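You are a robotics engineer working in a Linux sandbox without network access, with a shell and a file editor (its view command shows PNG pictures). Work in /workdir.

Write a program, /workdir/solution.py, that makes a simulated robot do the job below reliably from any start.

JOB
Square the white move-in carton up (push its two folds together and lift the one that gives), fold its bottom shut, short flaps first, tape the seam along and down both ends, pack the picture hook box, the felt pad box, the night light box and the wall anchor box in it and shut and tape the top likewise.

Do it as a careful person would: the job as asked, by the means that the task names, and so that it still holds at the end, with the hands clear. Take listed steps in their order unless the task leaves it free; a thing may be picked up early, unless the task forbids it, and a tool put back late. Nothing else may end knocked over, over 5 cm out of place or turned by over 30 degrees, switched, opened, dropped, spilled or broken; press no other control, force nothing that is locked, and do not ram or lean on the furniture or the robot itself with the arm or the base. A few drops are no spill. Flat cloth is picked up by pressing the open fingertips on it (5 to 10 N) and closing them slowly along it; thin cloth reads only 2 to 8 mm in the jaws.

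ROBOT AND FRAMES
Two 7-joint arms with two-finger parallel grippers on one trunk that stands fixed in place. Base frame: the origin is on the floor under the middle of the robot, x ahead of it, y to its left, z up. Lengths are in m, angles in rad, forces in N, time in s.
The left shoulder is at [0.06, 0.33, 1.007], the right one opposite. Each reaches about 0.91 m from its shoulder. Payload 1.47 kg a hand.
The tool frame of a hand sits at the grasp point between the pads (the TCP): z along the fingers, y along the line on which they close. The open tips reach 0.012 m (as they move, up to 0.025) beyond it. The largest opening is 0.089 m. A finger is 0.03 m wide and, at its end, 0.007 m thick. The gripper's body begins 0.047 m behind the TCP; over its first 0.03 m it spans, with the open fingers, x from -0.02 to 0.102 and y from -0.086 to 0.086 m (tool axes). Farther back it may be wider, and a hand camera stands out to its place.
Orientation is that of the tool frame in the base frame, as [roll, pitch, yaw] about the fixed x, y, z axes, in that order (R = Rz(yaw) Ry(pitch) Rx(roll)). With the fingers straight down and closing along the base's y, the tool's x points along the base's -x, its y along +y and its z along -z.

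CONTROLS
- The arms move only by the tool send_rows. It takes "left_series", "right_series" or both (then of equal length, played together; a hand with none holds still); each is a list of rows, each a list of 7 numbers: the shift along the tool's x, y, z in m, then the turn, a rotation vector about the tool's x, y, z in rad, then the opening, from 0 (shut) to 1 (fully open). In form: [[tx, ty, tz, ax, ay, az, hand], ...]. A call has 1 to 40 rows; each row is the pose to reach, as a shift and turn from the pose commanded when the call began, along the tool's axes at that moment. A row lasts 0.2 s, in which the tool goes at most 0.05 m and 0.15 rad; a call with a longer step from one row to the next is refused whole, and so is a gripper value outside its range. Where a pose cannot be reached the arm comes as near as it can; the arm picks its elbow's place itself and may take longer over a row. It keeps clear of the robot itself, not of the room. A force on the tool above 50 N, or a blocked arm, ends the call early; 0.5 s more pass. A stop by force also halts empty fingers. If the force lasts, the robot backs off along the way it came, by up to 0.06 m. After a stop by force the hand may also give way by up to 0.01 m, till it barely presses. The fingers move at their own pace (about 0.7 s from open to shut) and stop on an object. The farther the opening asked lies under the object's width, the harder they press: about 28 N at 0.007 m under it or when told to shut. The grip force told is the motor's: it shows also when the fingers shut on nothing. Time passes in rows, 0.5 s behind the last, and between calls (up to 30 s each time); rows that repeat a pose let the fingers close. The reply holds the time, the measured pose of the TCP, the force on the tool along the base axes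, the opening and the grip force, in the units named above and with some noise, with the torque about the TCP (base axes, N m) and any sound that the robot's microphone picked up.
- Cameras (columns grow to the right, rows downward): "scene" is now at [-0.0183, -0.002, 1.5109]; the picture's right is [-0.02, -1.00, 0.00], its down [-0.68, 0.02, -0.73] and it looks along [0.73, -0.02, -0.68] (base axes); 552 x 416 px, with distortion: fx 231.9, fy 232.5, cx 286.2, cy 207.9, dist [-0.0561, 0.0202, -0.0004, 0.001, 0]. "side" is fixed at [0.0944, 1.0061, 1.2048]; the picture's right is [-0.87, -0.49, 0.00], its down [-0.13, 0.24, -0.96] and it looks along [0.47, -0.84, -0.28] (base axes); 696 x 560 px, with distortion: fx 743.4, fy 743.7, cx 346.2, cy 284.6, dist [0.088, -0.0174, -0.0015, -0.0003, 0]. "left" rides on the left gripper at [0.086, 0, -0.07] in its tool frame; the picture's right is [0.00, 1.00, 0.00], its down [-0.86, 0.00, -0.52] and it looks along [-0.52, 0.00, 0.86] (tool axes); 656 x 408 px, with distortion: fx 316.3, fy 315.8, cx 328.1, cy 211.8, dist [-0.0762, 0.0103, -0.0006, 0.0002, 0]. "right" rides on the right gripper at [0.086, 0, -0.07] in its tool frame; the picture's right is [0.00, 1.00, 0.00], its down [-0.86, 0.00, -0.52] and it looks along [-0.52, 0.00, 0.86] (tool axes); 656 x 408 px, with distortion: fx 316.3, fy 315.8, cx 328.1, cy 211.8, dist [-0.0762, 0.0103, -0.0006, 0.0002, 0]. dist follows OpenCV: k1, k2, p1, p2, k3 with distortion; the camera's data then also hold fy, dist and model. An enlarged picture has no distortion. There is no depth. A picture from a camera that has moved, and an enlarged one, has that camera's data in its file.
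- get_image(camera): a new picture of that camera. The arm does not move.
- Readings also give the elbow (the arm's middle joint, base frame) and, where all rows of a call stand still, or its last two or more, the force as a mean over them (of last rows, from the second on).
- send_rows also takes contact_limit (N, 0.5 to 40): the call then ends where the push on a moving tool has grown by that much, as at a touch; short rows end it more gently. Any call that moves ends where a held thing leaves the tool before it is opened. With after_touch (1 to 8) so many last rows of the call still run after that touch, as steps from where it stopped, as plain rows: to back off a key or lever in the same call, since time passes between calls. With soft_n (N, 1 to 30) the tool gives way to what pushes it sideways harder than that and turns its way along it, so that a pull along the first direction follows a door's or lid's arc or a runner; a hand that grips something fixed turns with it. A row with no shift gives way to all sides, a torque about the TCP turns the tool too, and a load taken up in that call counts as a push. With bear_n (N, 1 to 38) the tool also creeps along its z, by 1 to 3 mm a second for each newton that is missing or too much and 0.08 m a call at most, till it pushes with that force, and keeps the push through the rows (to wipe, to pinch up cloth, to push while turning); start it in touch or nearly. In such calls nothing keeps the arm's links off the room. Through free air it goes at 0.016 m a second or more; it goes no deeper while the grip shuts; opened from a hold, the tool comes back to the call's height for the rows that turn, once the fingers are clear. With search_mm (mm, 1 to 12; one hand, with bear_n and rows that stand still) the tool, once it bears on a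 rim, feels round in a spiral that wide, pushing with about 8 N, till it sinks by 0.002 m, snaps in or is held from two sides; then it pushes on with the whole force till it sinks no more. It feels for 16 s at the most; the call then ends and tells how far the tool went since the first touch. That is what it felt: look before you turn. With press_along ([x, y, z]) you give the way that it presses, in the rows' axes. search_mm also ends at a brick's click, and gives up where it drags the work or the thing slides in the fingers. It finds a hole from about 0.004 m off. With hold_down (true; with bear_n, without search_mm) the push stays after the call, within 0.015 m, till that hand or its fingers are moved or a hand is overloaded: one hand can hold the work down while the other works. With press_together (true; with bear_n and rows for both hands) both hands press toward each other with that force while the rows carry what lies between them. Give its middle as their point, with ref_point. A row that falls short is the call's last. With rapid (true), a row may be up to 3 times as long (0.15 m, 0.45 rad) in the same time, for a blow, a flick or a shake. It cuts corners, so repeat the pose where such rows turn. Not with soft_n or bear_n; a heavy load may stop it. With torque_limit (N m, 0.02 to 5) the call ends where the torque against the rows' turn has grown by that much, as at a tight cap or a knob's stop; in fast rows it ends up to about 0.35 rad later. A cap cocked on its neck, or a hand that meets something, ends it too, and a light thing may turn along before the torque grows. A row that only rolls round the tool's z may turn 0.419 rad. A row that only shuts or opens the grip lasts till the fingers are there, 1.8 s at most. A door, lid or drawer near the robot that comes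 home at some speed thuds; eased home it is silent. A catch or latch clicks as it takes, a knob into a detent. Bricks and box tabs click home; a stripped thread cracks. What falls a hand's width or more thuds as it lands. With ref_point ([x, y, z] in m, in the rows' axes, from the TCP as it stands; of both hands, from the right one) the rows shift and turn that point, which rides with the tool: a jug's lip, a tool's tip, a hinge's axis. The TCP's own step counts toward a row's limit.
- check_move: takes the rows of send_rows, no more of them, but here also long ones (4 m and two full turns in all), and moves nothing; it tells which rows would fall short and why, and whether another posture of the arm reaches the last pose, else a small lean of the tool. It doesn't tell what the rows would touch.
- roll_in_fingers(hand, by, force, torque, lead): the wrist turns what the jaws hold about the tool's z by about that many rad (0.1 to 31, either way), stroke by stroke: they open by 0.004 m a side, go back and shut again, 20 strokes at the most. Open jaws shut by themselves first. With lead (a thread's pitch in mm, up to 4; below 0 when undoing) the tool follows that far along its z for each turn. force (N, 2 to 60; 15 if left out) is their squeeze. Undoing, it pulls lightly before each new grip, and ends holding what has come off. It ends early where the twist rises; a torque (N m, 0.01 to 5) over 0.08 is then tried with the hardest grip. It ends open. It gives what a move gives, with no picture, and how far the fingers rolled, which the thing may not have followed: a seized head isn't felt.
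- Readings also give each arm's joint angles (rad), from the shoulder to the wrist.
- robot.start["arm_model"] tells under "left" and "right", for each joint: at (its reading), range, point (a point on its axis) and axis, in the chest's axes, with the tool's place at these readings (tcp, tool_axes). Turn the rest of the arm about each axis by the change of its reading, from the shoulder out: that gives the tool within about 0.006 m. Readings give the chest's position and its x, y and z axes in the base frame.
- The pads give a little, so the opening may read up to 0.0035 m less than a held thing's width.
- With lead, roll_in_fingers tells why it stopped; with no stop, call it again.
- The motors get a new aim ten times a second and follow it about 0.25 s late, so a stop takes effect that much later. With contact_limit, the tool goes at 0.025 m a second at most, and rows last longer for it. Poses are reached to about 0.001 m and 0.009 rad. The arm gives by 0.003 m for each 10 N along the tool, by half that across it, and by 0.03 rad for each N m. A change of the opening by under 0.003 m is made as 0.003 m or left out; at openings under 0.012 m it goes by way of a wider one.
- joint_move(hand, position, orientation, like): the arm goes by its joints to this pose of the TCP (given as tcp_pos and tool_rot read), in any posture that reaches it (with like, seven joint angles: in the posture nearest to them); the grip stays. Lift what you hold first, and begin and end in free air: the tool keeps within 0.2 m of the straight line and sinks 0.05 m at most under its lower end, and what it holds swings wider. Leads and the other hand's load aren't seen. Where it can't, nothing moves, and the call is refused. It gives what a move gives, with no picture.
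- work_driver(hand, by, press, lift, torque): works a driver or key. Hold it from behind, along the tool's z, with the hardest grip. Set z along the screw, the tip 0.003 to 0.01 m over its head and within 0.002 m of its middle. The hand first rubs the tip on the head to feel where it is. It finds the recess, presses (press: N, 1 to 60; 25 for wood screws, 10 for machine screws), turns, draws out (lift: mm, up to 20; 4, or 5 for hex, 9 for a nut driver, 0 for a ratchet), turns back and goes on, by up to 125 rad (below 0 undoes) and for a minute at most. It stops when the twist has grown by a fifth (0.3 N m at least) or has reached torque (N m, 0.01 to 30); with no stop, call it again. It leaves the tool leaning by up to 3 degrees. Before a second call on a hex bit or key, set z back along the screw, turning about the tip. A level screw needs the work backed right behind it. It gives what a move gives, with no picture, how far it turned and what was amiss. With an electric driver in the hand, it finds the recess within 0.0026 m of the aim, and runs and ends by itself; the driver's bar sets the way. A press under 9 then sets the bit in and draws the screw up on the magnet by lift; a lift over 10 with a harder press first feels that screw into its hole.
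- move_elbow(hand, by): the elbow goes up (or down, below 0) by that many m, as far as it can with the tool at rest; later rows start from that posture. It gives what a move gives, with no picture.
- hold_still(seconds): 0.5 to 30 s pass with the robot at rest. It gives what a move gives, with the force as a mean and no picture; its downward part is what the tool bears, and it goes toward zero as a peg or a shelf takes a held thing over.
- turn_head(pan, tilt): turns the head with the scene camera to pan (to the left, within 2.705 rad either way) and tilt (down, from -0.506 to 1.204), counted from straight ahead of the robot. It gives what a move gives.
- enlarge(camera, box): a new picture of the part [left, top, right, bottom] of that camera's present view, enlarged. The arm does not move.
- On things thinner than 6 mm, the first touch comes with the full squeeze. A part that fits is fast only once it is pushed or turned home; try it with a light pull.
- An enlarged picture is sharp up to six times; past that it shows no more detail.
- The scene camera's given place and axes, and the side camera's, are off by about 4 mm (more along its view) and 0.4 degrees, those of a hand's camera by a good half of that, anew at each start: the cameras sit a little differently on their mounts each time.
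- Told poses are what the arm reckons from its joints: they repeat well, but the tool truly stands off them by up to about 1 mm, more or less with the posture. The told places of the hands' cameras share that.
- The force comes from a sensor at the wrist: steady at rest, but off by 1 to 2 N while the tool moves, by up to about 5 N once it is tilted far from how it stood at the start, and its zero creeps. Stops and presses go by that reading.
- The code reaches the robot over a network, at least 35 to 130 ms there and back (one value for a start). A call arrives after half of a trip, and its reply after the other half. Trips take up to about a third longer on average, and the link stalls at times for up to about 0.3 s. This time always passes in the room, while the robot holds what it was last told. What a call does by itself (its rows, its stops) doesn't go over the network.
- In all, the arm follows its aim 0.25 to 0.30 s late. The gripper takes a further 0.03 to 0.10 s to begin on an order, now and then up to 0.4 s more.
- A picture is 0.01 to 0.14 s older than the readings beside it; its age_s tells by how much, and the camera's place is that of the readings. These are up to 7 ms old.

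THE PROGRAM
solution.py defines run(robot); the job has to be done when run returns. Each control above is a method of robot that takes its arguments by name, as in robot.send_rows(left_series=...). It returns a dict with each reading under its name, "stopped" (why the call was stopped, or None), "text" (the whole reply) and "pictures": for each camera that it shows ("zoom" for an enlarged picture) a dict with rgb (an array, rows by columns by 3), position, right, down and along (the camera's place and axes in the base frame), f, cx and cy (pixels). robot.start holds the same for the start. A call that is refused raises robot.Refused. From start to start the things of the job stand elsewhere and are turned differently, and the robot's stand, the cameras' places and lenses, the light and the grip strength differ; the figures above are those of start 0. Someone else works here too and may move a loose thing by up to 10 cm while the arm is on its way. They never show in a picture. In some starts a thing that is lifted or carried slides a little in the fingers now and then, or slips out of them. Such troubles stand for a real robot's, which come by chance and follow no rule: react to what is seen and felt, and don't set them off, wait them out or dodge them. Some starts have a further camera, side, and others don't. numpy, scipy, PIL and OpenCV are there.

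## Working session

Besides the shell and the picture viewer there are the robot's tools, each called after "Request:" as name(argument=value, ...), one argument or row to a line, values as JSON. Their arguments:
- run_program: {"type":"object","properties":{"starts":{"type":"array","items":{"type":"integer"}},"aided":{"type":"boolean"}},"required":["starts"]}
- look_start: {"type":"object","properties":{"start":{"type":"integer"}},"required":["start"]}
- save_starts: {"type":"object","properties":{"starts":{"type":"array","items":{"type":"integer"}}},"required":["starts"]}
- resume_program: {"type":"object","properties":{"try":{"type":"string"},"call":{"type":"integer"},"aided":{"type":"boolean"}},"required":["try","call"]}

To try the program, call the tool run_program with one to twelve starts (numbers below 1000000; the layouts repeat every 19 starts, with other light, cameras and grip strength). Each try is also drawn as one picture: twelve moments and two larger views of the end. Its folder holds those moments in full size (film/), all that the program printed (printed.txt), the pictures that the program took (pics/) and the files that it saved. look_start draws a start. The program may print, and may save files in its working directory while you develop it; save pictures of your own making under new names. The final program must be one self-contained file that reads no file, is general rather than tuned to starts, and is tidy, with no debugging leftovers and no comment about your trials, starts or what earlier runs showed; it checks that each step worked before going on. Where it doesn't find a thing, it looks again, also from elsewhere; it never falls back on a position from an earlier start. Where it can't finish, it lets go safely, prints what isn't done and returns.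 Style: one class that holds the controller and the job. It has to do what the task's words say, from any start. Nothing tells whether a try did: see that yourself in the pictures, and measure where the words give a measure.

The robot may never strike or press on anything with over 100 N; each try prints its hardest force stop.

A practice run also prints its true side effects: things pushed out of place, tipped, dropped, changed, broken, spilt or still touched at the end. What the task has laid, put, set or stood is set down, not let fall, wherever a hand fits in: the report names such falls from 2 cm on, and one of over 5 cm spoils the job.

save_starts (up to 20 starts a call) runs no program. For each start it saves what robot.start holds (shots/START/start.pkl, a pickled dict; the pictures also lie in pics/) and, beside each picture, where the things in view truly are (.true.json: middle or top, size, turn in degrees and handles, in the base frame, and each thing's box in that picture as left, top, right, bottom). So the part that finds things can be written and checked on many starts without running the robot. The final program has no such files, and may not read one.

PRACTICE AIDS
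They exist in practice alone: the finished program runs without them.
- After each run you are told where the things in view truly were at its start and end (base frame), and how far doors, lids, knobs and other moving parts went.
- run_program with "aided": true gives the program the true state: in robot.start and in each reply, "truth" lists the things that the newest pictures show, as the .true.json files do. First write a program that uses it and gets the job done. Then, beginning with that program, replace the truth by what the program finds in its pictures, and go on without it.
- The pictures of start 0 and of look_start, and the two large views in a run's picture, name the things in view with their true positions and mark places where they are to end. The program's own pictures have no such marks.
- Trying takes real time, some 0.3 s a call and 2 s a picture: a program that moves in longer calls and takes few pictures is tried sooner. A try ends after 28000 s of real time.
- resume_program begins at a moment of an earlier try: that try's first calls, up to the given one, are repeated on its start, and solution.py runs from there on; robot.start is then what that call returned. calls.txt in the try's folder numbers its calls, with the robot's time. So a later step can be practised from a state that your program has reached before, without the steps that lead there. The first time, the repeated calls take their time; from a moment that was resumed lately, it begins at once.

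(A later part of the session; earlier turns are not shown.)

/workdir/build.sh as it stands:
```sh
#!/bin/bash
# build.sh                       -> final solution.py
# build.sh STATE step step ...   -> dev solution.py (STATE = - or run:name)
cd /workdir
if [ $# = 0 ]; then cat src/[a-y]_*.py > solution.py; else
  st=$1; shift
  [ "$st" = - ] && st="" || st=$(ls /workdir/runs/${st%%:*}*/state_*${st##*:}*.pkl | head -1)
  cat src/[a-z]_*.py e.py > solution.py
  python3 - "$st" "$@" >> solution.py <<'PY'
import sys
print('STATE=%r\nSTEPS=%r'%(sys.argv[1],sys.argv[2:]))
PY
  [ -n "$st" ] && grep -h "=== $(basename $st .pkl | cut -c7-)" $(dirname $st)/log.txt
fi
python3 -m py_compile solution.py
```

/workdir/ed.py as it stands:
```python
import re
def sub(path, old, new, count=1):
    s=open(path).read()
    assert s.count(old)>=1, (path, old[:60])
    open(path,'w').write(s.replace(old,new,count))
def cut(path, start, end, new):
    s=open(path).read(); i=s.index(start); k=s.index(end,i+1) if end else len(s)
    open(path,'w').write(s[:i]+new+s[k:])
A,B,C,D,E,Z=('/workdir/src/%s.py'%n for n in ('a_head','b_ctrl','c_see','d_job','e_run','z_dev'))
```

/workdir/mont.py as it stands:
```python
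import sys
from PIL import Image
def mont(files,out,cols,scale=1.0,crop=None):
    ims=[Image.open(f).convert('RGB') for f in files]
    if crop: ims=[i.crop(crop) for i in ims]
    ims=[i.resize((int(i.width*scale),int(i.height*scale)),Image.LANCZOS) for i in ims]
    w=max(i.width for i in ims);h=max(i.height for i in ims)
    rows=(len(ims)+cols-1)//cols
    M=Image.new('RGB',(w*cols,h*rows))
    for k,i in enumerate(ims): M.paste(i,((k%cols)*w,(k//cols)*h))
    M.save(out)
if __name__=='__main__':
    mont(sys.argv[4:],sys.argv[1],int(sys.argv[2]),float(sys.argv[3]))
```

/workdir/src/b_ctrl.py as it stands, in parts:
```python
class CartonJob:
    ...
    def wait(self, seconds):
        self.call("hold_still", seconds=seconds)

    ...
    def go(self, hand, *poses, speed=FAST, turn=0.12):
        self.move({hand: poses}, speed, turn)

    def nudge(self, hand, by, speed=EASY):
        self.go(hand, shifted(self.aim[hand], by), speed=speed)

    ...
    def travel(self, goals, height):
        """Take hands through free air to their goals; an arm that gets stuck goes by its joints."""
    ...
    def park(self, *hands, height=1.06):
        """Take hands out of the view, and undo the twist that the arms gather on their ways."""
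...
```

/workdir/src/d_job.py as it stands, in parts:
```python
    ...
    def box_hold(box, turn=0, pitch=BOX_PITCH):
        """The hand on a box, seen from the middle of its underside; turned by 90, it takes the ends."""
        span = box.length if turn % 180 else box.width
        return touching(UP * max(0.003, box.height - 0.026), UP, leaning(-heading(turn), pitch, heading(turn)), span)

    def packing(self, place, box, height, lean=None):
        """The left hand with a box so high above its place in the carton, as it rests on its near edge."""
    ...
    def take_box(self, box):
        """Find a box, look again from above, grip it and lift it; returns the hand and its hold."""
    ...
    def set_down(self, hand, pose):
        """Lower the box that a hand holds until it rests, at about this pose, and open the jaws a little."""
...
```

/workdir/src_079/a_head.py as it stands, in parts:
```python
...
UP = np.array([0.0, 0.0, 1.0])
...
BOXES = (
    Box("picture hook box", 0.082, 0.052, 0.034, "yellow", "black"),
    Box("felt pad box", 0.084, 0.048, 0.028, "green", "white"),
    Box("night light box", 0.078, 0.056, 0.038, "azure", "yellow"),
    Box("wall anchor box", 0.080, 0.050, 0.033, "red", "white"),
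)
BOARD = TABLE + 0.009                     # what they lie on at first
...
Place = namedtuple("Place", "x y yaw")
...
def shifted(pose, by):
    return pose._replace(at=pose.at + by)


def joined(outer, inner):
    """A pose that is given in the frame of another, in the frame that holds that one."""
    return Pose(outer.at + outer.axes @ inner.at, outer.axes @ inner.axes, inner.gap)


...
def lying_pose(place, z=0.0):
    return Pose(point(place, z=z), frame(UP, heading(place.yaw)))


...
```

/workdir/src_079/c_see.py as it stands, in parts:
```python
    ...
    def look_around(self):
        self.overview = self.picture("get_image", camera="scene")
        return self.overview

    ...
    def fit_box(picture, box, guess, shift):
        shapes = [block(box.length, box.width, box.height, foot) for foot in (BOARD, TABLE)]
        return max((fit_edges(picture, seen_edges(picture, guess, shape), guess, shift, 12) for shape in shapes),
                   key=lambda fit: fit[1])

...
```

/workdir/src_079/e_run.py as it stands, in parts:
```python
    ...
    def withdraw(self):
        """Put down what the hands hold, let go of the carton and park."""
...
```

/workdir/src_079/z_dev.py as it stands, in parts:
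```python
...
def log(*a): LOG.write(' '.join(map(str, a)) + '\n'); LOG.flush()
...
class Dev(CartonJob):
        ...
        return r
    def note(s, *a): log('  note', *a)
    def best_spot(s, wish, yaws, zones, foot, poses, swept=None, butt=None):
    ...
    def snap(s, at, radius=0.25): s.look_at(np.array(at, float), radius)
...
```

```bash
cd /workdir && for d in runs/081_*; do echo "## $d lifts $(grep -c 'note lift' $d/log.txt) $(grep 'note lift' $d/log.txt | head -1)"; grep -B3 -A6 '^!!' $d/log.txt | cut -c1-200 | head -48; grep 'note slip' $d/log.txt | tr -d '[]' | awk '{printf "%s/%s ",$3,$4}'; echo; done
```

```text
## runs/081_start0 lifts 23   note lift 0 t=11.5
  note pitch 0 grip 27.5
215 R0.642,-0.515,0.974 F0.9,4.3,4.9 w0.0220 | inhand=50,-16,8/-1
216 R0.740,-0.463,0.984 F0.9,3.7,4.0 w0.0220 right hand out of reach, approached as far as the arm can: row 7 (row 7: the arm is stretched; short by 0.011 m and 0.035 rad) | 
!! right hand out of reach, approached as far as the arm can: row 7 (row 7: the arm is stretched; short by 0.011 m and 0.035 rad) 12 t=9.2 {'left': None, 'right': Tool(name='tape gun')}
  where lifts:1832 go:553 move:545
=== trouble217 call 217 t=488 carton (0.6000,-0.3000,-14.0) L-0.7,-0.1,-0.1,1.8,-0.0,1.4,-0.8 R-0.7,1.5,1.1,0.3,0.5,1.7,1.4
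218 R0.722,-0.458,1.042 F0.9,4.0,5.1 w0.0220 | 
219 R0.567,-0.553,0.814 F0.5,2.0,4.2 w0.0220 | inhand=48,-16,8/-1
220 R0.673,-0.590,0.779 F1.5,-0.8,-3.2 w0.0220 | gun=0.721,-0.572,0.770/1/1
221 R0.673,-0.590,0.779 F0.1,-0.3,0.2 | gun=0.721,-0.572,0.769/1/0
-0.7/-0.9 -0.3/-1.4 -0.4/0. -0.1/-0.2 0.3/-1.1 3.4/0. 0.6/-1.7 -0.6/-1.3 0.1/0. 0.7/0.5 -0.1/-0.4 0.7/-1.6 -0.5/-1. 2.2/0.5 -0.8/-1. -0.3/-2.1 -0.4/-1.2 -0.5/-0.7 -1./-0.4 0.7/-1.7 -0.5/-1.2 0.6/0.2 0.9/0.9 
## runs/081_start11 lifts 19   note lift 0 t=12.9
  note pitch 0 grip 28.4
70 R0.588,-0.526,0.952 F-0.4,1.0,2.5 w0.0220 | C=0.577,-0.252,0.742/-82/0 inhand=48,-16,6/-1
71 R0.740,-0.462,0.986 F-0.1,1.3,2.5 w0.0220 right hand out of reach, approached as far as the arm can: row 11 (row 11: the arm is stretched; short by 0.011 m and 0.052 rad) | inhand=50,-18,6/0
!! right hand out of reach, approached as far as the arm can: row 11 (row 11: the arm is stretched; short by 0.011 m and 0.052 rad) 3 t=10.7 {'left': None, 'right': Tool(name='tape gun')}
72 enlarge | inhand=50,-18,6/-1
  where lifts:1832 go:553 move:545
=== trouble72 call 72 t=161 carton (0.6000,-0.3000,-14.0) L-0.7,-0.1,-0.0,1.8,-0.0,1.4,-0.8 R-0.6,1.4,0.3,0.4,1.3,1.8,1.3
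73 R0.722,-0.458,1.041 F-0.2,1.2,3.3 w0.0220 | 
74 R0.528,-0.552,0.814 F-0.3,0.2,3.3 w0.0220 | inhand=48,-18,6/0
75 R0.558,-0.648,0.777 F-0.2,-0.1,0.8 w0.0220 | gun=0.601,-0.618,0.769/14/0
--
  note pitch 0 grip 27.4
152 R0.589,-0.528,0.954 F0.1,0.9,2.6 w0.0220 | inhand=48,-18,8/-1
153 R0.740,-0.462,0.986 F0.8,1.3,2.7 w0.0220 right hand out of reach, approached as far as the arm can: row 11 (row 11: the arm is stretched; short by 0.011 m and 0.052 rad) | inhand=50,-16,8/0
!! right hand out of reach, approached as far as the arm can: row 11 (row 11: the arm is stretched; short by 0.011 m and 0.052 rad) 8 t=11.0 {'left': None, 'right': Tool(name='tape gun')}
154 enlarge | inhand=50,-16,8/-1
  where lifts:1832 go:553 move:545
=== trouble154 call 154 t=364 carton (0.6000,-0.3000,-14.0) L-0.7,-0.1,-0.0,1.8,-0.0,1.4,-0.8 R-0.6,1.4,0.3,0.4,1.2,1.8,1.3
155 R0.722,-0.459,1.043 F0.6,0.8,3.2 w0.0220 | inhand=50,-18,8/-1
156 R0.528,-0.552,0.815 F0.7,0.2,3.1 w0.0220 | inhand=48,-18,8/-1
157 R0.557,-0.648,0.778 F0.6,1.5,-2.6 w0.0220 | gun=0.600,-0.618,0.769/14/0
--
  note pitch 0 grip 28.0
202 R0.588,-0.528,0.954 F0.1,1.0,3.1 w0.0220 | inhand=50,-16,8/-1
203 R0.740,-0.462,0.984 F0.0,0.9,3.0 w0.0220 right hand out of reach, approached as far as the arm can: row 11 (row 11: the arm is stretched; short by 0.012 m and 0.052 rad) | inhand=50,-16,6/-1
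!! right hand out of reach, approached as far as the arm can: row 11 (row 11: the arm is stretched; short by 0.012 m and 0.052 rad) 11 t=10.2 {'left': None, 'right': Tool(name='tape gun')}
204 enlarge | inhand=48,-16,8/0
  where lifts:1832 go:553 move:545
=== trouble204 call 204 t=487 carton (0.6000,-0.3000,-14.0) L-0.7,-0.1,-0.0,1.8,-0.0,1.4,-0.8 R-0.6,1.5,0.3,0.3,1.2,1.8,1.3
205 R0.724,-0.459,1.042 F0.2,0.5,2.7 w0.0220 | inhand=50,-16,8/0
206 R0.528,-0.553,0.815 F0.4,-0.2,3.7 w0.0220 | inhand=50,-18,8/-1
207 R0.558,-0.649,0.778 F-0.2,-0.8,3.5 w0.0220 | gun=0.602,-0.618,0.770/14/1
--
  note pitch 0 grip 27.8
300 R0.589,-0.527,0.954 F0.1,1.3,3.3 w0.0220 | inhand=50,-18,8/0
301 R0.739,-0.463,0.986 F-0.3,1.0,3.3 w0.0220 right hand out of reach, approached as far as the arm can: row 11 (row 11: the arm is stretched; short by 0.012 m and 0.052 rad) | inhand=50,-16,8/0
!! right hand out of reach, approached as far as the arm can: row 11 (row 11: the arm is stretched; short by 0.012 m and 0.052 rad) 17 t=11.6 {'left': None, 'right': Tool(name='tape gun')}
  where lifts:1832 go:553 move:545
=== trouble302 call 302 t=726 carton (0.6000,-0.3000,-14.0) L-0.7,-0.1,-0.0,1.8,-0.0,1.4,-0.8 R-0.6,1.4,0.3,0.3,1.2,1.8,1.3
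303 R0.722,-0.458,1.041 F0.0,1.2,3.3 w0.0220 | inhand=50,-18,8/0
304 R0.530,-0.552,0.814 F-0.3,0.0,3.5 w0.0220 | inhand=48,-18,8/0
305 R0.559,-0.648,0.777 F-0.3,-0.3,-1.7 w0.0220 | gun=0.602,-0.618,0.769/15/0
306 R0.558,-0.648,0.778 F-0.3,-0.1,0.0 | gun=0.601,-0.617,0.769/14/0
--
  note pitch 0 grip 27.4
334 R0.589,-0.527,0.953 F0.5,0.7,3.1 w0.0220 | inhand=46,-16,6/0
335 R0.739,-0.461,0.985 F0.6,1.0,2.9 w0.0220 right hand out of reach, approached as far as the arm can: row 11 (row 11: the arm is stretched; short by 0.011 m and 0.052 rad) | inhand=48,-16,6/-1
!! right hand out of reach, approached as far as the arm can: row 11 (row 11: the arm is stretched; short by 0.011 m and 0.052 rad) 19 t=10.1 {'left': None, 'right': Tool(name='tape gun')}
-1.5/-1.1 -1.3/-1. 3.6/2. 0.8/0.2 -1.8/-0.8 1.3/3.2 0.6/1. -2.9/-1.5 -0.9/-1.9 0.1/2.1 -2.8/0. -1.4/-0.5 -1.7/-0.8 0.5/-2.2 -0.4/-1.2 0.2/-0.9 -1.4/-1.6 -1.6/-0.7 -1.6/-0.3 
## runs/081_start19 lifts 23   note lift 0 t=11.5
  note pitch 0 grip 27.7
359 R0.642,-0.515,0.974 F-2.3,-1.7,5.8 w0.0220 | inhand=48,-18,6/-1
360 R0.740,-0.462,0.982 F-2.2,-1.9,6.6 w0.0220 right hand out of reach, approached as far as the arm can: row 7 (row 7: the arm is stretched; short by 0.011 m and 0.035 rad) | 
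!! right hand out of reach, approached as far as the arm can: row 7 (row 7: the arm is stretched; short by 0.011 m and 0.035 rad) 21 t=9.0 {'left': None, 'right': Tool(name='tape gun')}
361 enlarge | inhand=48,-18,4/-1
  where lifts:1832 go:553 move:545
=== trouble361 call 361 t=828 carton (0.6000,-0.3000,-14.0) L-0.5,-0.1,-0.3,1.8,-0.0,1.4,-0.7 R-0.7,1.5,0.6,0.3,0.9,1.8,1.4
362 R0.722,-0.459,1.044 F-1.9,-1.2,5.0 w0.0220 | inhand=48,-18,6/0
363 R0.566,-0.554,0.815 F-1.1,-1.3,4.9 w0.0220 | inhand=50,-16,10/3
364 R0.673,-0.596,0.778 F0.2,-0.5,3.6 w0.0220 | gun=0.721,-0.579,0.769/1/1
0.1/-2. -0.8/-1.2 0.3/-2.2 -0./-1.3 -0.2/-0.9 1.7/3.4 -0.3/-0.7 -0.1/-1.5 -0.2/-2.2 -0./-1.8 0.4/-1.5 0.3/-0.7 -0.1/-1.4 -0.2/-1.7 -0.3/-0.1 0.4/-1.7 -0./-1.5 -0.2/-1.7 -0.5/-1.1 0.9/3.1 0.6/-1.3 -0.4/0.1 5.5/-0.5 
## runs/081_start4 lifts 20   note lift 0 t=11.7
  note pitch 0 grip 27.3
133 R0.555,-0.558,0.804 F0.1,0.2,0.5 stopped in row 14 (right hand): the held thing left the tool; the commanded pose is now the measured one | inhand=40,-10,56/8
134 | inhand=42,-10,56/8
!! the tape gun has slipped in the right hand 7 t=6.3 {'left': None, 'right': None}
135 enlarge | gun=0.615,-0.545,0.769/-35/0
  where lifts:1832 go:553 move:535 send:515 check_grip:528
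=== trouble135 call 135 t=284 carton (0.6000,-0.3000,-14.0) L-0.6,-0.1,-0.1,1.8,-0.0,1.4,-0.8 R-1.0,0.6,0.4,1.9,0.7,0.9,-0.6
136 R0.555,-0.558,0.803 F0.5,0.3,0.2 | gun=0.615,-0.544,0.769/-36/0
137 R0.555,-0.558,0.862 F0.0,0.2,0.1 | 
138 R0.380,-0.640,1.080 F0.3,0.2,0.1 | 
--
  note pitch 0 grip 28.1
162 R0.559,-0.543,0.852 F0.0,-0.2,0.1 stopped in row 18 (right hand): the held thing left the tool; the commanded pose is now the measured one | C=0.644,-0.223,0.742/-122/0 inhand=68,36,70/7
163 | inhand=66,36,70/8
!! the tape gun has slipped in the right hand 9 t=6.7 {'left': None, 'right': None}
164 enlarge | gun=0.621,-0.541,0.769/-26/0
  where lifts:1832 go:553 move:535 send:515 check_grip:528
=== trouble164 call 164 t=342 carton (0.6000,-0.3000,-14.0) L-0.6,-0.1,-0.1,1.8,-0.0,1.4,-0.8 R-1.3,0.7,0.7,1.8,0.6,1.1,-0.3
165 R0.559,-0.543,0.852 F0.1,0.0,0.1 | 
166 R0.559,-0.542,0.912 F0.3,-0.4,0.3 | 
167 R0.380,-0.639,1.080 F-0.1,0.2,0.0 | 
--
  note pitch 0 grip 28.7
224 R0.664,-0.503,0.982 F0.1,-0.8,3.7 w0.0220 | inhand=48,-16,12/4
225 R0.740,-0.463,0.985 F0.0,-0.9,3.7 w0.0220 right hand out of reach, approached as far as the arm can: row 5 (row 5: the arm is stretched; short by 0.011 m and 0.052 rad) | inhand=48,-18,12/4
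!! right hand out of reach, approached as far as the arm can: row 5 (row 5: the arm is stretched; short by 0.011 m and 0.052 rad) 13 t=9.0 {'left': None, 'right': Tool(name='tape gun')}
  where lifts:1832 go:553 move:545
=== trouble226 call 226 t=477 carton (0.6000,-0.3000,-14.0) L-0.6,-0.1,-0.1,1.8,-0.0,1.4,-0.8 R-0.6,1.4,0.5,0.4,1.0,1.8,1.3
227 R0.722,-0.460,1.044 F0.3,-0.8,4.0 w0.0220 | 
228 R0.551,-0.554,0.816 F-0.2,-0.4,4.6 w0.0220 | inhand=48,-16,12/4
229 R0.569,-0.580,0.779 F-1.2,-1.1,-0.3 w0.0220 | gun=0.616,-0.573,0.769/-14/0
230 R0.568,-0.580,0.778 F0.0,-0.3,0.1 | gun=0.615,-0.574,0.769/-14/0
--
  note pitch 0 grip 27.6
274 R0.663,-0.504,0.982 F0.1,-0.5,4.9 w0.0220 | inhand=46,-18,8/4
275 R0.739,-0.463,0.986 F-0.1,-0.5,5.0 w0.0220 right hand out of reach, approached as far as the arm can: row 5 (row 5: the arm is stretched; short by 0.011 m and 0.052 rad) | inhand=48,-18,8/4
!! right hand out of reach, approached as far as the arm can: row 5 (row 5: the arm is stretched; short by 0.011 m and 0.052 rad) 16 t=9.5 {'left': None, 'right': Tool(name='tape gun')}
276 enlarge | inhand=46,-18,8/4
  where lifts:1832 go:553 move:545
=== trouble276 call 276 t=593 carton (0.6000,-0.3000,-14.0) L-0.6,-0.1,-0.1,1.8,-0.0,1.4,-0.8 R-0.7,1.4,0.6,0.5,0.9,1.7,1.3
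277 R0.722,-0.459,1.043 F0.3,-0.8,4.9 w0.0220 | inhand=48,-18,8/4
278 R0.552,-0.552,0.814 F-0.3,-0.9,4.9 w0.0220 | inhand=46,-18,10/4
279 R0.569,-0.578,0.776 F0.4,-0.1,3.5 w0.0220 | gun=0.618,-0.572,0.770/-14/1
-1.5/-0.6 -1.5/-0.6 -0.8/-0.7 -1./-0.7 -1.5/-0.9 -1.7/-0. 3.7/-2.3 -2.5/-0.7 -1.8/-0.2 -1.9/-0.9 -0.8/-0.9 -1.1/-0.9 -0.3/-2.1 -0.6/-0.9 -0.9/-1.1 1./2.1 -1.1/-1. -0.4/3.4 -1.4/-0.4 -0.6/-0.4 
## runs/081_start5 lifts 16   note lift 0 t=12.0
  note pitch 0 grip 20.9
37 R0.643,-0.512,0.974 F0.4,-1.8,3.6 w0.0219 | inhand=50,-18,8/5
38 R0.740,-0.462,0.984 F0.8,-2.4,3.6 w0.0219 right hand out of reach, approached as far as the arm can: row 7 (row 7: the arm is stretched; short by 0.012 m and 0.052 rad) | 
!! right hand out of reach, approached as far as the arm can: row 7 (row 7: the arm is stretched; short by 0.012 m and 0.052 rad) 1 t=9.1 {'left': None, 'right': Tool(name='tape gun')}
  where lifts:1832 go:553 move:545
=== trouble39 call 39 t=79 carton (0.6000,-0.3000,-14.0) L-0.6,-0.1,-0.1,1.8,-0.0,1.4,-0.8 R-0.6,1.4,0.5,0.4,1.1,1.8,1.3
40 R0.722,-0.459,1.044 F0.4,-1.9,3.0 w0.0219 | inhand=50,-18,10/5
41 R0.565,-0.553,0.815 F0.0,-1.4,2.6 w0.0219 | inhand=52,-18,12/11
42 R0.668,-0.638,0.777 F0.3,-0.7,2.7 w0.0219 | gun=0.717,-0.620,0.770/1/1
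43 R0.668,-0.639,0.777 F0.1,-0.4,-0.4 | gun=0.717,-0.620,0.769/0/0
--
  note pitch 0 grip 20.1
136 R0.643,-0.513,0.974 F1.3,-2.2,5.2 w0.0219 | inhand=48,-18,8/-1
137 R0.741,-0.459,0.990 F1.4,-2.5,-2.2 w0.0216 right hand out of reach, approached as far as the arm can: row 7 (row 7: the arm is stretched; short by 0.01 m and 0.052 rad) | inhand=96,-16,-6/0
!! the tape gun hangs askew in the hand 7 t=9.0 {'left': None, 'right': Tool(name='tape gun')}
  where lifts:1832 check_hold:824 find_slip:1762 find_slip:820
=== trouble139 call 139 t=316 carton (0.6000,-0.3000,-14.0) L-0.6,-0.1,-0.1,1.8,-0.0,1.4,-0.8 R-0.6,1.4,0.4,0.4,1.1,1.8,1.3
140 R0.723,-0.455,1.039 F1.0,-2.8,5.5 w0.0216 | inhand=96,-18,-6/0
141 R0.567,-0.554,0.810 F1.0,-2.0,5.2 w0.0219 | inhand=96,-16,-4/1
142 R0.672,-0.641,0.773 F0.5,-0.2,2.8 w0.0216 | gun=0.768,-0.622,0.774/0/2
143 R0.671,-0.640,0.773 F1.1,-0.7,1.2 | gun=0.766,-0.625,0.769/1/0
--
  note pitch 0 grip 21.1
205 R0.642,-0.514,0.974 F0.6,-1.6,3.5 w0.0219 | inhand=48,-18,8/-1
206 R0.740,-0.462,0.984 F-0.4,-2.1,4.5 w0.0219 right hand out of reach, approached as far as the arm can: row 7 (row 7: the arm is stretched; short by 0.011 m and 0.035 rad) | 
!! right hand out of reach, approached as far as the arm can: row 7 (row 7: the arm is stretched; short by 0.011 m and 0.035 rad) 11 t=9.1 {'left': None, 'right': Tool(name='tape gun')}
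  where lifts:1832 go:553 move:545
=== trouble207 call 207 t=478 carton (0.6000,-0.3000,-14.0) L-0.6,-0.1,-0.1,1.8,-0.0,1.4,-0.8 R-0.6,1.4,0.4,0.4,1.1,1.8,1.3
208 R0.722,-0.458,1.043 F0.2,-2.0,4.1 w0.0219 | inhand=48,-18,8/0
209 R0.566,-0.552,0.814 F0.1,-1.4,3.6 w0.0219 | 
210 R0.670,-0.639,0.777 F1.2,-0.2,-2.1 w0.0219 | gun=0.719,-0.620,0.769/1/0
211 R0.669,-0.638,0.775 F0.1,0.0,0.0 | 
--
  note pitch 0 grip 21.0
239 R0.643,-0.514,0.974 F0.3,-2.1,4.4 w0.0219 | inhand=52,-18,12/-1
240 R0.740,-0.463,0.984 F0.2,-1.5,4.8 w0.0219 right hand out of reach, approached as far as the arm can: row 7 (row 7: the arm is stretched; short by 0.011 m and 0.052 rad) | 
!! right hand out of reach, approached as far as the arm can: row 7 (row 7: the arm is stretched; short by 0.011 m and 0.052 rad) 13 t=9.1 {'left': None, 'right': Tool(name='tape gun')}
  where lifts:1832 go:553 move:545
=== trouble241 call 241 t=562 carton (0.6000,-0.3000,-14.0) L-0.6,-0.1,-0.1,1.8,-0.0,1.4,-0.8 R-0.6,1.4,0.4,0.4,1.1,1.8,1.3
242 R0.723,-0.459,1.042 F0.1,-2.0,4.6 w0.0219 | 
243 R0.565,-0.553,0.816 F0.2,-1.3,4.1 w0.0219 | inhand=56,-18,14/2
244 R0.669,-0.639,0.782 F2.0,-2.4,-3.2 w0.0219 | gun=0.724,-0.621,0.769/1/0
245 R0.668,-0.639,0.782 F0.2,-0.4,1.0 | gun=0.723,-0.621,0.769/1/0
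--
  note lift 19 t=11.6
344 R0.586,-0.498,1.083 F0.4,-1.3,-0.2 heard: thud stopped in row 13 (right hand): the held thing left the tool; the commanded pose is now the measured one | 
345 | 
!! the tape gun has slipped in the right hand 19 t=17.3 {'left': None, 'right': None}
-0.3/-0.6 -1.5/-0.1 -0.8/0.3 0.3/-0.5 -0.8/0.1 -0.6/-0.2 2.9/-3.5 -0./1.4 -1.1/-0.5 0.8/-0.1 -0.3/-0.8 -0.9/-0.6 -1./-0.8 -2.2/0.3 -1.2/-0.5 -0.8/-0.9 
```

```bash
cd /workdir && tail -14 runs/081_start5/log.txt | cut -c1-220; ls runs/081_start5/pics | tail -4; python3 mont.py v/a.png 2 0.9 $(ls runs/081_start5/pics/*zoom.png | tail -1) $(ls runs/081_start5/film/* | tail -1)
```

```text
344 R0.586,-0.498,1.083 F0.4,-1.3,-0.2 heard: thud stopped in row 13 (right hand): the held thing left the tool; the commanded pose is now the measured one | 
345 | 
!! the tape gun has slipped in the right hand 19 t=17.3 {'left': None, 'right': None}
  where lifts:1835 put_gun_back:1506 go:553 move:535 send:515 check_grip:528
=== trouble346 call 346 t=803 carton (0.6000,-0.3000,-14.0) L-0.6,-0.1,-0.1,1.8,-0.0,1.4,-0.8 R-1.3,0.7,0.8,1.5,1.0,1.7,0.5
347 R0.586,-0.498,1.082 F0.5,-1.2,-0.2 | 
348 R0.586,-0.497,1.143 F0.7,-1.2,0.0 | 
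349 R0.379,-0.639,1.079 F0.4,0.4,0.1 | 
350 R0.380,-0.640,1.080 F0.6,0.3,0.2 JOINTMOVE | 
  note gun [0.761, -0.46, 0.944] -26.0 90
  note gun {'name': 'red tape gun', 'centre': [0.761, -0.46, 0.944], 'size': [0.307, 0.125, 0.058], 'yaw': -26.0, 'tilt': 90, 'foot_top_z': [0.788, 1.1], 'handles': [[0.741, -0.454, 1.036]]}
354 R0.691,-0.459,1.133 F0.5,0.4,-0.7 | 
356 R0.380,-0.640,1.080 F0.3,0.6,0.5 | 
=== end call 356 t=820 carton (0.6000,-0.3000,-14.0) L-0.6,-0.1,-0.1,1.8,-0.0,1.4,-0.8 R-0.7,-0.1,-0.1,1.8,-0.0,1.4,-0.8
399_zoom.json
399_zoom.png
401_right.json
401_right.png
```

View /workdir/v/a.png

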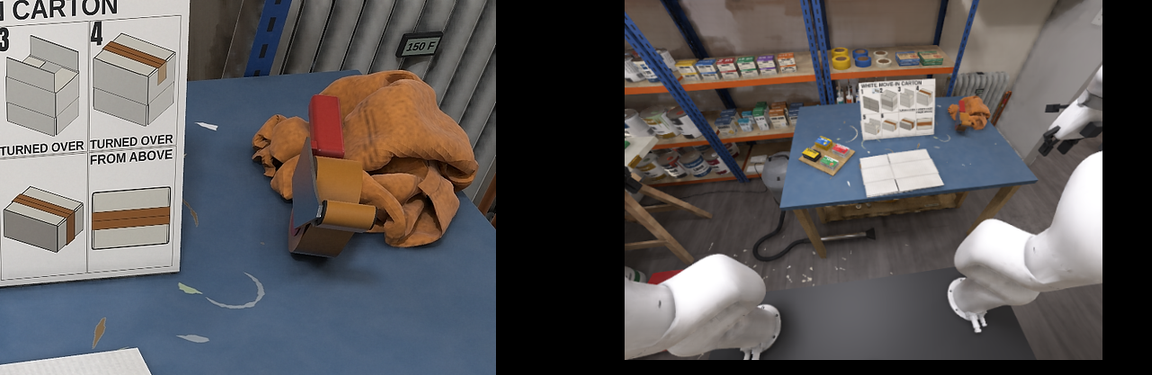

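```bash
cd /workdir
for d in runs/079_* runs/080_*; do echo -n "${d:5} "; grep 'note slip' $d/log.txt | tr -d '[]' | awk '{printf "%s/%s ",$3,$4}'; echo; done
cat >> e.py <<'E'
def boxlifts(j,n):
    j.carton=Place(0.3,-0.5,0)
    for k in range(n):
        box=BOXES[k%4]
        try:
            j.carton=Place(0.62,-0.4,0); hand,turn,pitch=j.take_box(box); t0=j.reply['clock']; up=j.aim[hand]; grip=joined(lying_pose(j.lastbox,BOARD),j.box_hold(box,turn,pitch))._replace(gap=None)
            for _ in range(2):
                j.travel({hand:j.packing(Place(0.6,-0.1,-14),box,0.2,15)},0.99); j.wait(2); j.travel({hand:up},0.99)
            j.go(hand,shifted(grip,0.04*UP)); log('  note lift',k,'t=%.1f'%(j.reply['clock']-t0)); j.set_down(hand,grip); j.nudge(hand,0.1*UP); j.park(hand,height=0.98)
        except Trouble as t:
            log('!!',t,k,'t=%.1f'%(j.reply['clock']-t0),j.held); j.withdraw(); j.look_around(); g=j.T[box.name]; log('  note box',g); j.snap(g['centre'],0.12)
E
python3 - <<'E'
from ed import *
sub(Z,"    def note(s, *a)","""    def fit_box(s, *a):
        r = super().fit_box(*a); s.lastbox = r[0]; return r
    def note(s, *a)""")
E
./build.sh - 0:1 'boxlifts(j,20)'
```

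```text
079_start19 0.2/0.9 0.1/1.3 
079_start20 -0.5/-0.7 -0.2/-0.4 -0.3/-0.5 -0.6/-0.8 -0.5/-1.1 -0.5/-0.6 
079_start21 -0.2/0.5 -0.9/0.4 -0.8/0.1 -1.2/1.1 -1.1/0.6 -0.6/0.2 
079_start22 -1.2/-0.4 -1.4/0.4 -1./-0.1 -1.9/0.8 -1.5/-0.3 -1.2/-0. 
079_start26 -0.9/-0.6 -0.6/0.5 -0.6/-0.4 -0.8/-0.2 -0.2/-0. -0.3/-0.1 -0.6/0. -0.7/-0.1 -0.4/-0.2 
079_start29 -0.3/-0.6 -0.3/-0.5 0.2/-0.3 -1./-0.9 -0.8/-0.8 -0.6/-0.6 
079_start30 -1.7/-0.4 -1./-0.5 -1./-0.2 -0.7/-0.8 -0.7/-0.6 -0.7/-0.5 -1.3/-0.3 -0.8/-0. -0.8/-0.1 
079_start31 -1.2/-0.7 -0.8/-0.2 -0.7/-0.4 -0.8/-1. -1./-0.7 -1.2/-0.3 
079_start33 -1.2/-0.5 -0.8/-1.4 -1.1/-0.7 -0.4/-0.6 -0.1/-0.8 -0.2/-0.4 
079_start36 -0.9/0. -1./0.4 -0.4/0.1 -1.3/0.4 -1./-0.2 -0.8/-0.3 
080_start24 -1.3/-0.4 -1./-0.6 -0.5/-0.6 -0.9/-0.6 -1.4/-0.6 -0.9/-0.8 
080_start34 -1.8/-0.4 -0.7/0. -0.6/-0.2 -0.9/-0.3 -1./-1. -1.1/-1. 
080_start37 0./-0. -0.8/-0.6 -0.3/-0.7 -1.5/-0.2 -1.1/-0.1 -0.9/0. 
080_start38 -0.8/-0.6 -1.4/-0.1 -0.3/-0.2 -0.6/-0.4 -0.2/-0.8 -0.4/-0.4 
080_start39 -1.3/0.2 -0.4/-0.3 -0.6/-0.1 -0.4/-0.4 -0.5/-0.3 -0.6/-0.4 
080_start42 -1.7/0.8 -1.7/0.8 -1./0.5 -1.1/-0.7 -1.1/-0.4 -0.9/-0.6 
080_start45 -0.6/-0.1 -0.8/0.2 -0.3/-0.1 0./-0.2 -0.7/-0.6 0.2/-0.7 
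080_start49 -0.3/1.4 0.1/1.8 0.4/1.7 -1.1/-0.2 -1.2/-0.8 -1.1/-0.5 
```

Request:
run_program(
  starts=[4,11,19],
  aided=true,
)

```text
start 4: the program ran to its end; ended at 1019 s after 414 calls; force stops 0; side effects: none; picture: runs/082_start4/film.png
truly, at the start (base frame, m): white move-in carton middle [0.628, -0.256, 0.742], turned -120.0 degrees; picture hook box middle [0.729, 0.182, 0.766], turned 109.0 degrees; white move-in carton inside top [0.59, -0.234, 0.818], turned -120.0 degrees; felt pad box middle [0.691, 0.292, 0.763], turned 109.0 degrees; night light box middle [0.635, 0.149, 0.768], turned 109.0 degrees; wall anchor box middle [0.596, 0.258, 0.765], turned 109.0 degrees; white move-in carton back bottom flap middle [0.476, -0.342, 0.751], turned to 0.0 degrees (shut 90.0, open 0.0); white move-in carton front bottom flap middle [0.552, -0.212, 0.742], turned to 0.0 degrees (shut 90.0, open 0.0); white move-in carton left bottom flap middle [0.573, -0.183, 0.748], turned to 0.0 degrees (shut 90.0, open 0.0); white move-in carton right bottom flap middle [0.462, -0.374, 0.744], turned to -0.0 degrees (shut 90.0, open 0.0); white move-in carton back wall middle [0.553, -0.386, 0.751], turned to 178.0 degrees (shut 90.0, open 0.0); white move-in carton left wall middle [0.646, -0.226, 0.748], turned to 2.0 degrees (shut 90.0, open 0.0); white move-in carton back top flap middle [0.63, -0.431, 0.751], turned to 0.0 degrees (shut 90.0, open 0.0)
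truly, at the end (base frame, m): white move-in carton middle [0.628, -0.256, 0.742], turned -120.0 degrees; picture hook box middle [0.734, 0.183, 0.766], turned 108.0 degrees; white move-in carton inside top [0.59, -0.234, 0.818], turned -120.0 degrees; felt pad box middle [0.69, 0.292, 0.763], turned 111.0 degrees; night light box middle [0.638, 0.153, 0.768], turned 110.0 degrees; wall anchor box middle [0.596, 0.26, 0.765], turned 109.0 degrees; red tape gun middle [0.617, -0.576, 0.769], turned -14.0 degrees; white move-in carton right wall middle [0.536, -0.417, 0.744], turned to 2.0 degrees (shut 90.0, open 0.0); white move-in carton right bottom flap middle [0.462, -0.374, 0.744], turned to -0.0 degrees (shut 90.0, open 0.0)
truly, parts that move: white move-in carton back bottom flap turns from 90 (shut) to 0 (open) degrees: 0 at the start, 0 to 0 on the way, 0 at the end; white move-in carton front bottom flap turns from 90 (shut) to 0 (open) degrees: 0 at the start, 0 to 0 on the way, 0 at the end; white move-in carton left bottom flap turns from 90 (shut) to 0 (open) degrees: 0 at the start, 0 to 0 on the way, 0 at the end; white move-in carton right bottom flap turns from 90 (shut) to 0 (open) degrees: -0 at the start, -0 to -0 on the way, -0 at the end; white move-in carton back wall turns from 90 (shut) to 0 (open) degrees: 178 at the start, 178 to 178 on the way, 178 at the end; white move-in carton left wall turns from 90 (shut) to 0 (open) degrees: 2 at the start, 2 to 2 on the way, 2 at the end; white move-in carton back top flap turns from 90 (shut) to 0 (open) degrees: 0 at the start, 0 to 0 on the way, 0 at the end; white move-in carton front top flap turns from 90 (shut) to 0 (open) degrees: 0 at the start, 0 to 0 on the way, 0 at the end

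start 11: the program ran to its end; ended at 1039 s after 444 calls; force stops 0; side effects: none; picture: runs/082_start11/film.png
truly, at the start (base frame, m): white move-in carton middle [0.59, -0.28, 0.742], turned -90.0 degrees; picture hook box middle [0.538, 0.032, 0.766], turned -79.0 degrees; white move-in carton inside top [0.545, -0.28, 0.818], turned -90.0 degrees; felt pad box middle [0.559, -0.082, 0.763], turned -79.0 degrees; night light box middle [0.636, 0.05, 0.768], turned -79.0 degrees; wall anchor box middle [0.657, -0.064, 0.765], turned -79.0 degrees; white move-in carton front bottom flap middle [0.501, -0.28, 0.742], turned to 0.0 degrees (shut 90.0, open 0.0); white move-in carton left bottom flap middle [0.505, -0.245, 0.748], turned to 0.0 degrees (shut 90.0, open 0.0); white move-in carton back bottom flap middle [0.501, -0.43, 0.751], turned to 0.0 degrees (shut 90.0, open 0.0); white move-in carton left wall middle [0.59, -0.245, 0.748], turned to 2.0 degrees (shut 90.0, open 0.0); white move-in carton right bottom flap middle [0.505, -0.465, 0.744], turned to -0.0 degrees (shut 90.0, open 0.0); spares board middle [0.598, -0.016, 0.744], turned -79.0 degrees; white move-in carton back wall middle [0.59, -0.43, 0.751], turned to 178.0 degrees (shut 90.0, open 0.0); white move-in carton left top flap middle [0.675, -0.245, 0.748], turned to 0.0 degrees (shut 90.0, open 0.0); white move-in carton front top flap middle [0.679, -0.28, 0.742], turned to 0.0 degrees (shut 90.0, open 0.0); white move-in carton back top flap middle [0.679, -0.43, 0.751], turned to 0.0 degrees (shut 90.0, open 0.0)
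truly, at the end (base frame, m): white move-in carton middle [0.59, -0.28, 0.742], turned -90.0 degrees; picture hook box middle [0.532, 0.03, 0.766], turned -79.0 degrees; white move-in carton inside top [0.545, -0.28, 0.818], turned -90.0 degrees; felt pad box middle [0.553, -0.085, 0.763], turned -82.0 degrees; night light box middle [0.626, 0.047, 0.768], turned -82.0 degrees; wall anchor box middle [0.649, -0.065, 0.765], turned -81.0 degrees; red tape gun middle [0.6, -0.62, 0.769], turned 15.0 degrees; white move-in carton right bottom flap middle [0.505, -0.465, 0.744], turned to -0.0 degrees (shut 90.0, open 0.0); white move-in carton back bottom flap middle [0.501, -0.43, 0.751], turned to 0.0 degrees (shut 90.0, open 0.0); white move-in carton back wall middle [0.59, -0.43, 0.751], turned to 178.0 degrees (shut 90.0, open 0.0)
truly, parts that move: white move-in carton front bottom flap turns from 90 (shut) to 0 (open) degrees: 0 at the start, 0 to 0 on the way, 0 at the end; white move-in carton left bottom flap turns from 90 (shut) to 0 (open) degrees: 0 at the start, 0 to 0 on the way, 0 at the end; white move-in carton back bottom flap turns from 90 (shut) to 0 (open) degrees: 0 at the start, 0 to 0 on the way, 0 at the end; white move-in carton left wall turns from 90 (shut) to 0 (open) degrees: 2 at the start, 2 to 2 on the way, 2 at the end; white move-in carton right bottom flap turns from 90 (shut) to 0 (open) degrees: -0 at the start, -0 to -0 on the way, -0 at the end; white move-in carton back wall turns from 90 (shut) to 0 (open) degrees: 178 at the start, 178 to 178 on the way, 178 at the end; white move-in carton left top flap turns from 90 (shut) to 0 (open) degrees: 0 at the start, 0 to 0 on the way, 0 at the end; white move-in carton front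 top flap turns from 90 (shut) to 0 (open) degrees: 0 at the start, 0 to 0 on the way, 0 at the end

start 19: the program ran to its end; ended at 1098 s after 395 calls; force stops 0; side effects: mk light is still touched; picture: runs/082_start19/film.png
truly, at the start (base frame, m): white move-in carton middle [0.69, -0.23, 0.742], turned -90.0 degrees; picture hook box middle [0.805, 0.281, 0.766], turned -172.0 degrees; white move-in carton inside top [0.645, -0.23, 0.818], turned -90.0 degrees; felt pad box middle [0.69, 0.264, 0.763], turned -172.0 degrees; night light box middle [0.82, 0.182, 0.768], turned -172.0 degrees; wall anchor box middle [0.705, 0.165, 0.765], turned -172.0 degrees; white move-in carton front bottom flap middle [0.601, -0.23, 0.742], turned to 0.0 degrees (shut 90.0, open 0.0); white move-in carton left bottom flap middle [0.605, -0.195, 0.748], turned to 0.0 degrees (shut 90.0, open 0.0); white move-in carton back bottom flap middle [0.601, -0.38, 0.751], turned to 0.0 degrees (shut 90.0, open 0.0); white move-in carton right bottom flap middle [0.605, -0.415, 0.744], turned to -0.0 degrees (shut 90.0, open 0.0); white move-in carton left wall middle [0.69, -0.195, 0.748], turned to 2.0 degrees (shut 90.0, open 0.0); white move-in carton back wall middle [0.69, -0.38, 0.751], turned to 178.0 degrees (shut 90.0, open 0.0); white move-in carton left top flap middle [0.775, -0.195, 0.748], turned to 0.0 degrees (shut 90.0, open 0.0); white move-in carton front top flap middle [0.779, -0.23, 0.742], turned to 0.0 degrees (shut 90.0, open 0.0)
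truly, at the end (base frame, m): white move-in carton middle [0.69, -0.23, 0.742], turned -90.0 degrees; picture hook box middle [0.806, 0.277, 0.766], turned -173.0 degrees; white move-in carton inside top [0.645, -0.23, 0.818], turned -90.0 degrees; felt pad box middle [0.694, 0.258, 0.763], turned -172.0 degrees; night light box middle [0.749, 0.191, 1.08], turned -172.0 degrees; wall anchor box middle [0.707, 0.158, 0.765], turned -172.0 degrees; spares board middle [0.755, 0.223, 0.744], turned -172.0 degrees
truly, parts that move: white move-in carton front bottom flap turns from 90 (shut) to 0 (open) degrees: 0 at the start, 0 to 0 on the way, 0 at the end; white move-in carton left bottom flap turns from 90 (shut) to 0 (open) degrees: 0 at the start, 0 to 0 on the way, 0 at the end; white move-in carton back bottom flap turns from 90 (shut) to 0 (open) degrees: 0 at the start, 0 to 0 on the way, 0 at the end; white move-in carton right bottom flap turns from 90 (shut) to 0 (open) degrees: -0 at the start, -0 to -0 on the way, -0 at the end; white move-in carton left wall turns from 90 (shut) to 0 (open) degrees: 2 at the start, 2 to 2 on the way, 2 at the end; white move-in carton back wall turns from 90 (shut) to 0 (open) degrees: 178 at the start, 178 to 178 on the way, 178 at the end; white move-in carton left top flap turns from 90 (shut) to 0 (open) degrees: 0 at the start, 0 to 0 on the way, 0 at the end; white move-in carton front top flap turns from 90 (shut) to 0 (open) degrees: 0 at the start, 0 to 0 on the way, 0 at the end
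```

```bash
cd /workdir && for d in runs/082_*; do echo "## $d lifts $(grep -c 'note lift' $d/log.txt) $(grep 'note lift' $d/log.txt | head -1)"; grep '^!!' $d/log.txt | cut -c1-150; done; grep -B12 -A22 -m1 '^!!' runs/082_start19/log.txt | cut -c1-210
```

```text
## runs/082_start11 lifts 20   note lift 0 t=17.3
## runs/082_start19 lifts 19   note lift 0 t=26.6
!! the night light box does not come to rest where it should 18 t=29.1 {'left': Box(name='night light box', length=0.078, width=0.056, height=0.038, l
## runs/082_start4 lifts 20   note lift 0 t=22.9
384 L0.817,0.175,0.789 F-0.7,0.3,-2.0 w0.0552 | ligh=0.822,0.176,0.768/-173/0
  sight [0.0004 0.0004 0.    ] [-0.0018  0.0002  0.0061  0.0047 -0.0013 -0.0057]
385 L0.796,0.172,0.905 F-0.3,-0.3,1.0 w0.0552 | ligh=0.801,0.173,0.884/-173/0
386 L0.638,-0.122,1.031 F0.1,-0.9,0.8 w0.0552 | ligh=0.646,-0.129,1.009/76/26
387 | ligh=0.647,-0.129,1.009/76/26
388 L0.796,0.174,0.906 F-0.3,-0.2,0.8 w0.0552 | ligh=0.801,0.174,0.877/-173/2
389 L0.638,-0.122,1.031 F0.1,-1.1,1.0 w0.0552 | ligh=0.651,-0.131,0.999/75/26
390 | ligh=0.652,-0.131,0.999/75/26
391 L0.796,0.174,0.906 F-0.2,-0.1,1.0 w0.0552 | ligh=0.801,0.174,0.871/-172/3
392 L0.817,0.175,0.828 F-0.1,-0.3,0.7 w0.0552 | ligh=0.822,0.176,0.792/-172/3
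  note lift 18 t=27.0
393 L0.817,0.176,0.805 F0.0,0.1,-0.9 w0.0552 TOUCH | ligh=0.822,0.176,0.769/-172/2
!! the night light box does not come to rest where it should 18 t=29.1 {'left': Box(name='night light box', length=0.078, width=0.056, height=0.038, label='azure', stripe='yellow'), 'right': None}
  where boxlifts:1849 set_down:1410
=== trouble393 call 393 t=1094 carton (0.6200,-0.4000,0.0) L0.1,1.1,0.3,1.0,-0.5,0.8,0.6 R-0.6,-0.1,-0.1,1.8,-0.0,1.4,-0.8
394 L0.744,0.191,1.115 F-0.3,0.1,-0.1 w0.0552 | ligh=0.749,0.191,1.080/-172/2
File "solution.py", line 1807, in run File "<string>", line 1, in <module> File "solution.py", line 1851, in boxlifts File "solution.py", line 1742, in withdraw ('\n') if 'File' in l]); s.save('trouble%d' % s.n
=== fail call 394 t=1098 carton (0.6200,-0.4000,0.0) L0.1,0.6,0.4,0.8,-0.4,1.4,0.5 R-0.6,-0.1,-0.1,1.8,-0.0,1.4,-0.8
```

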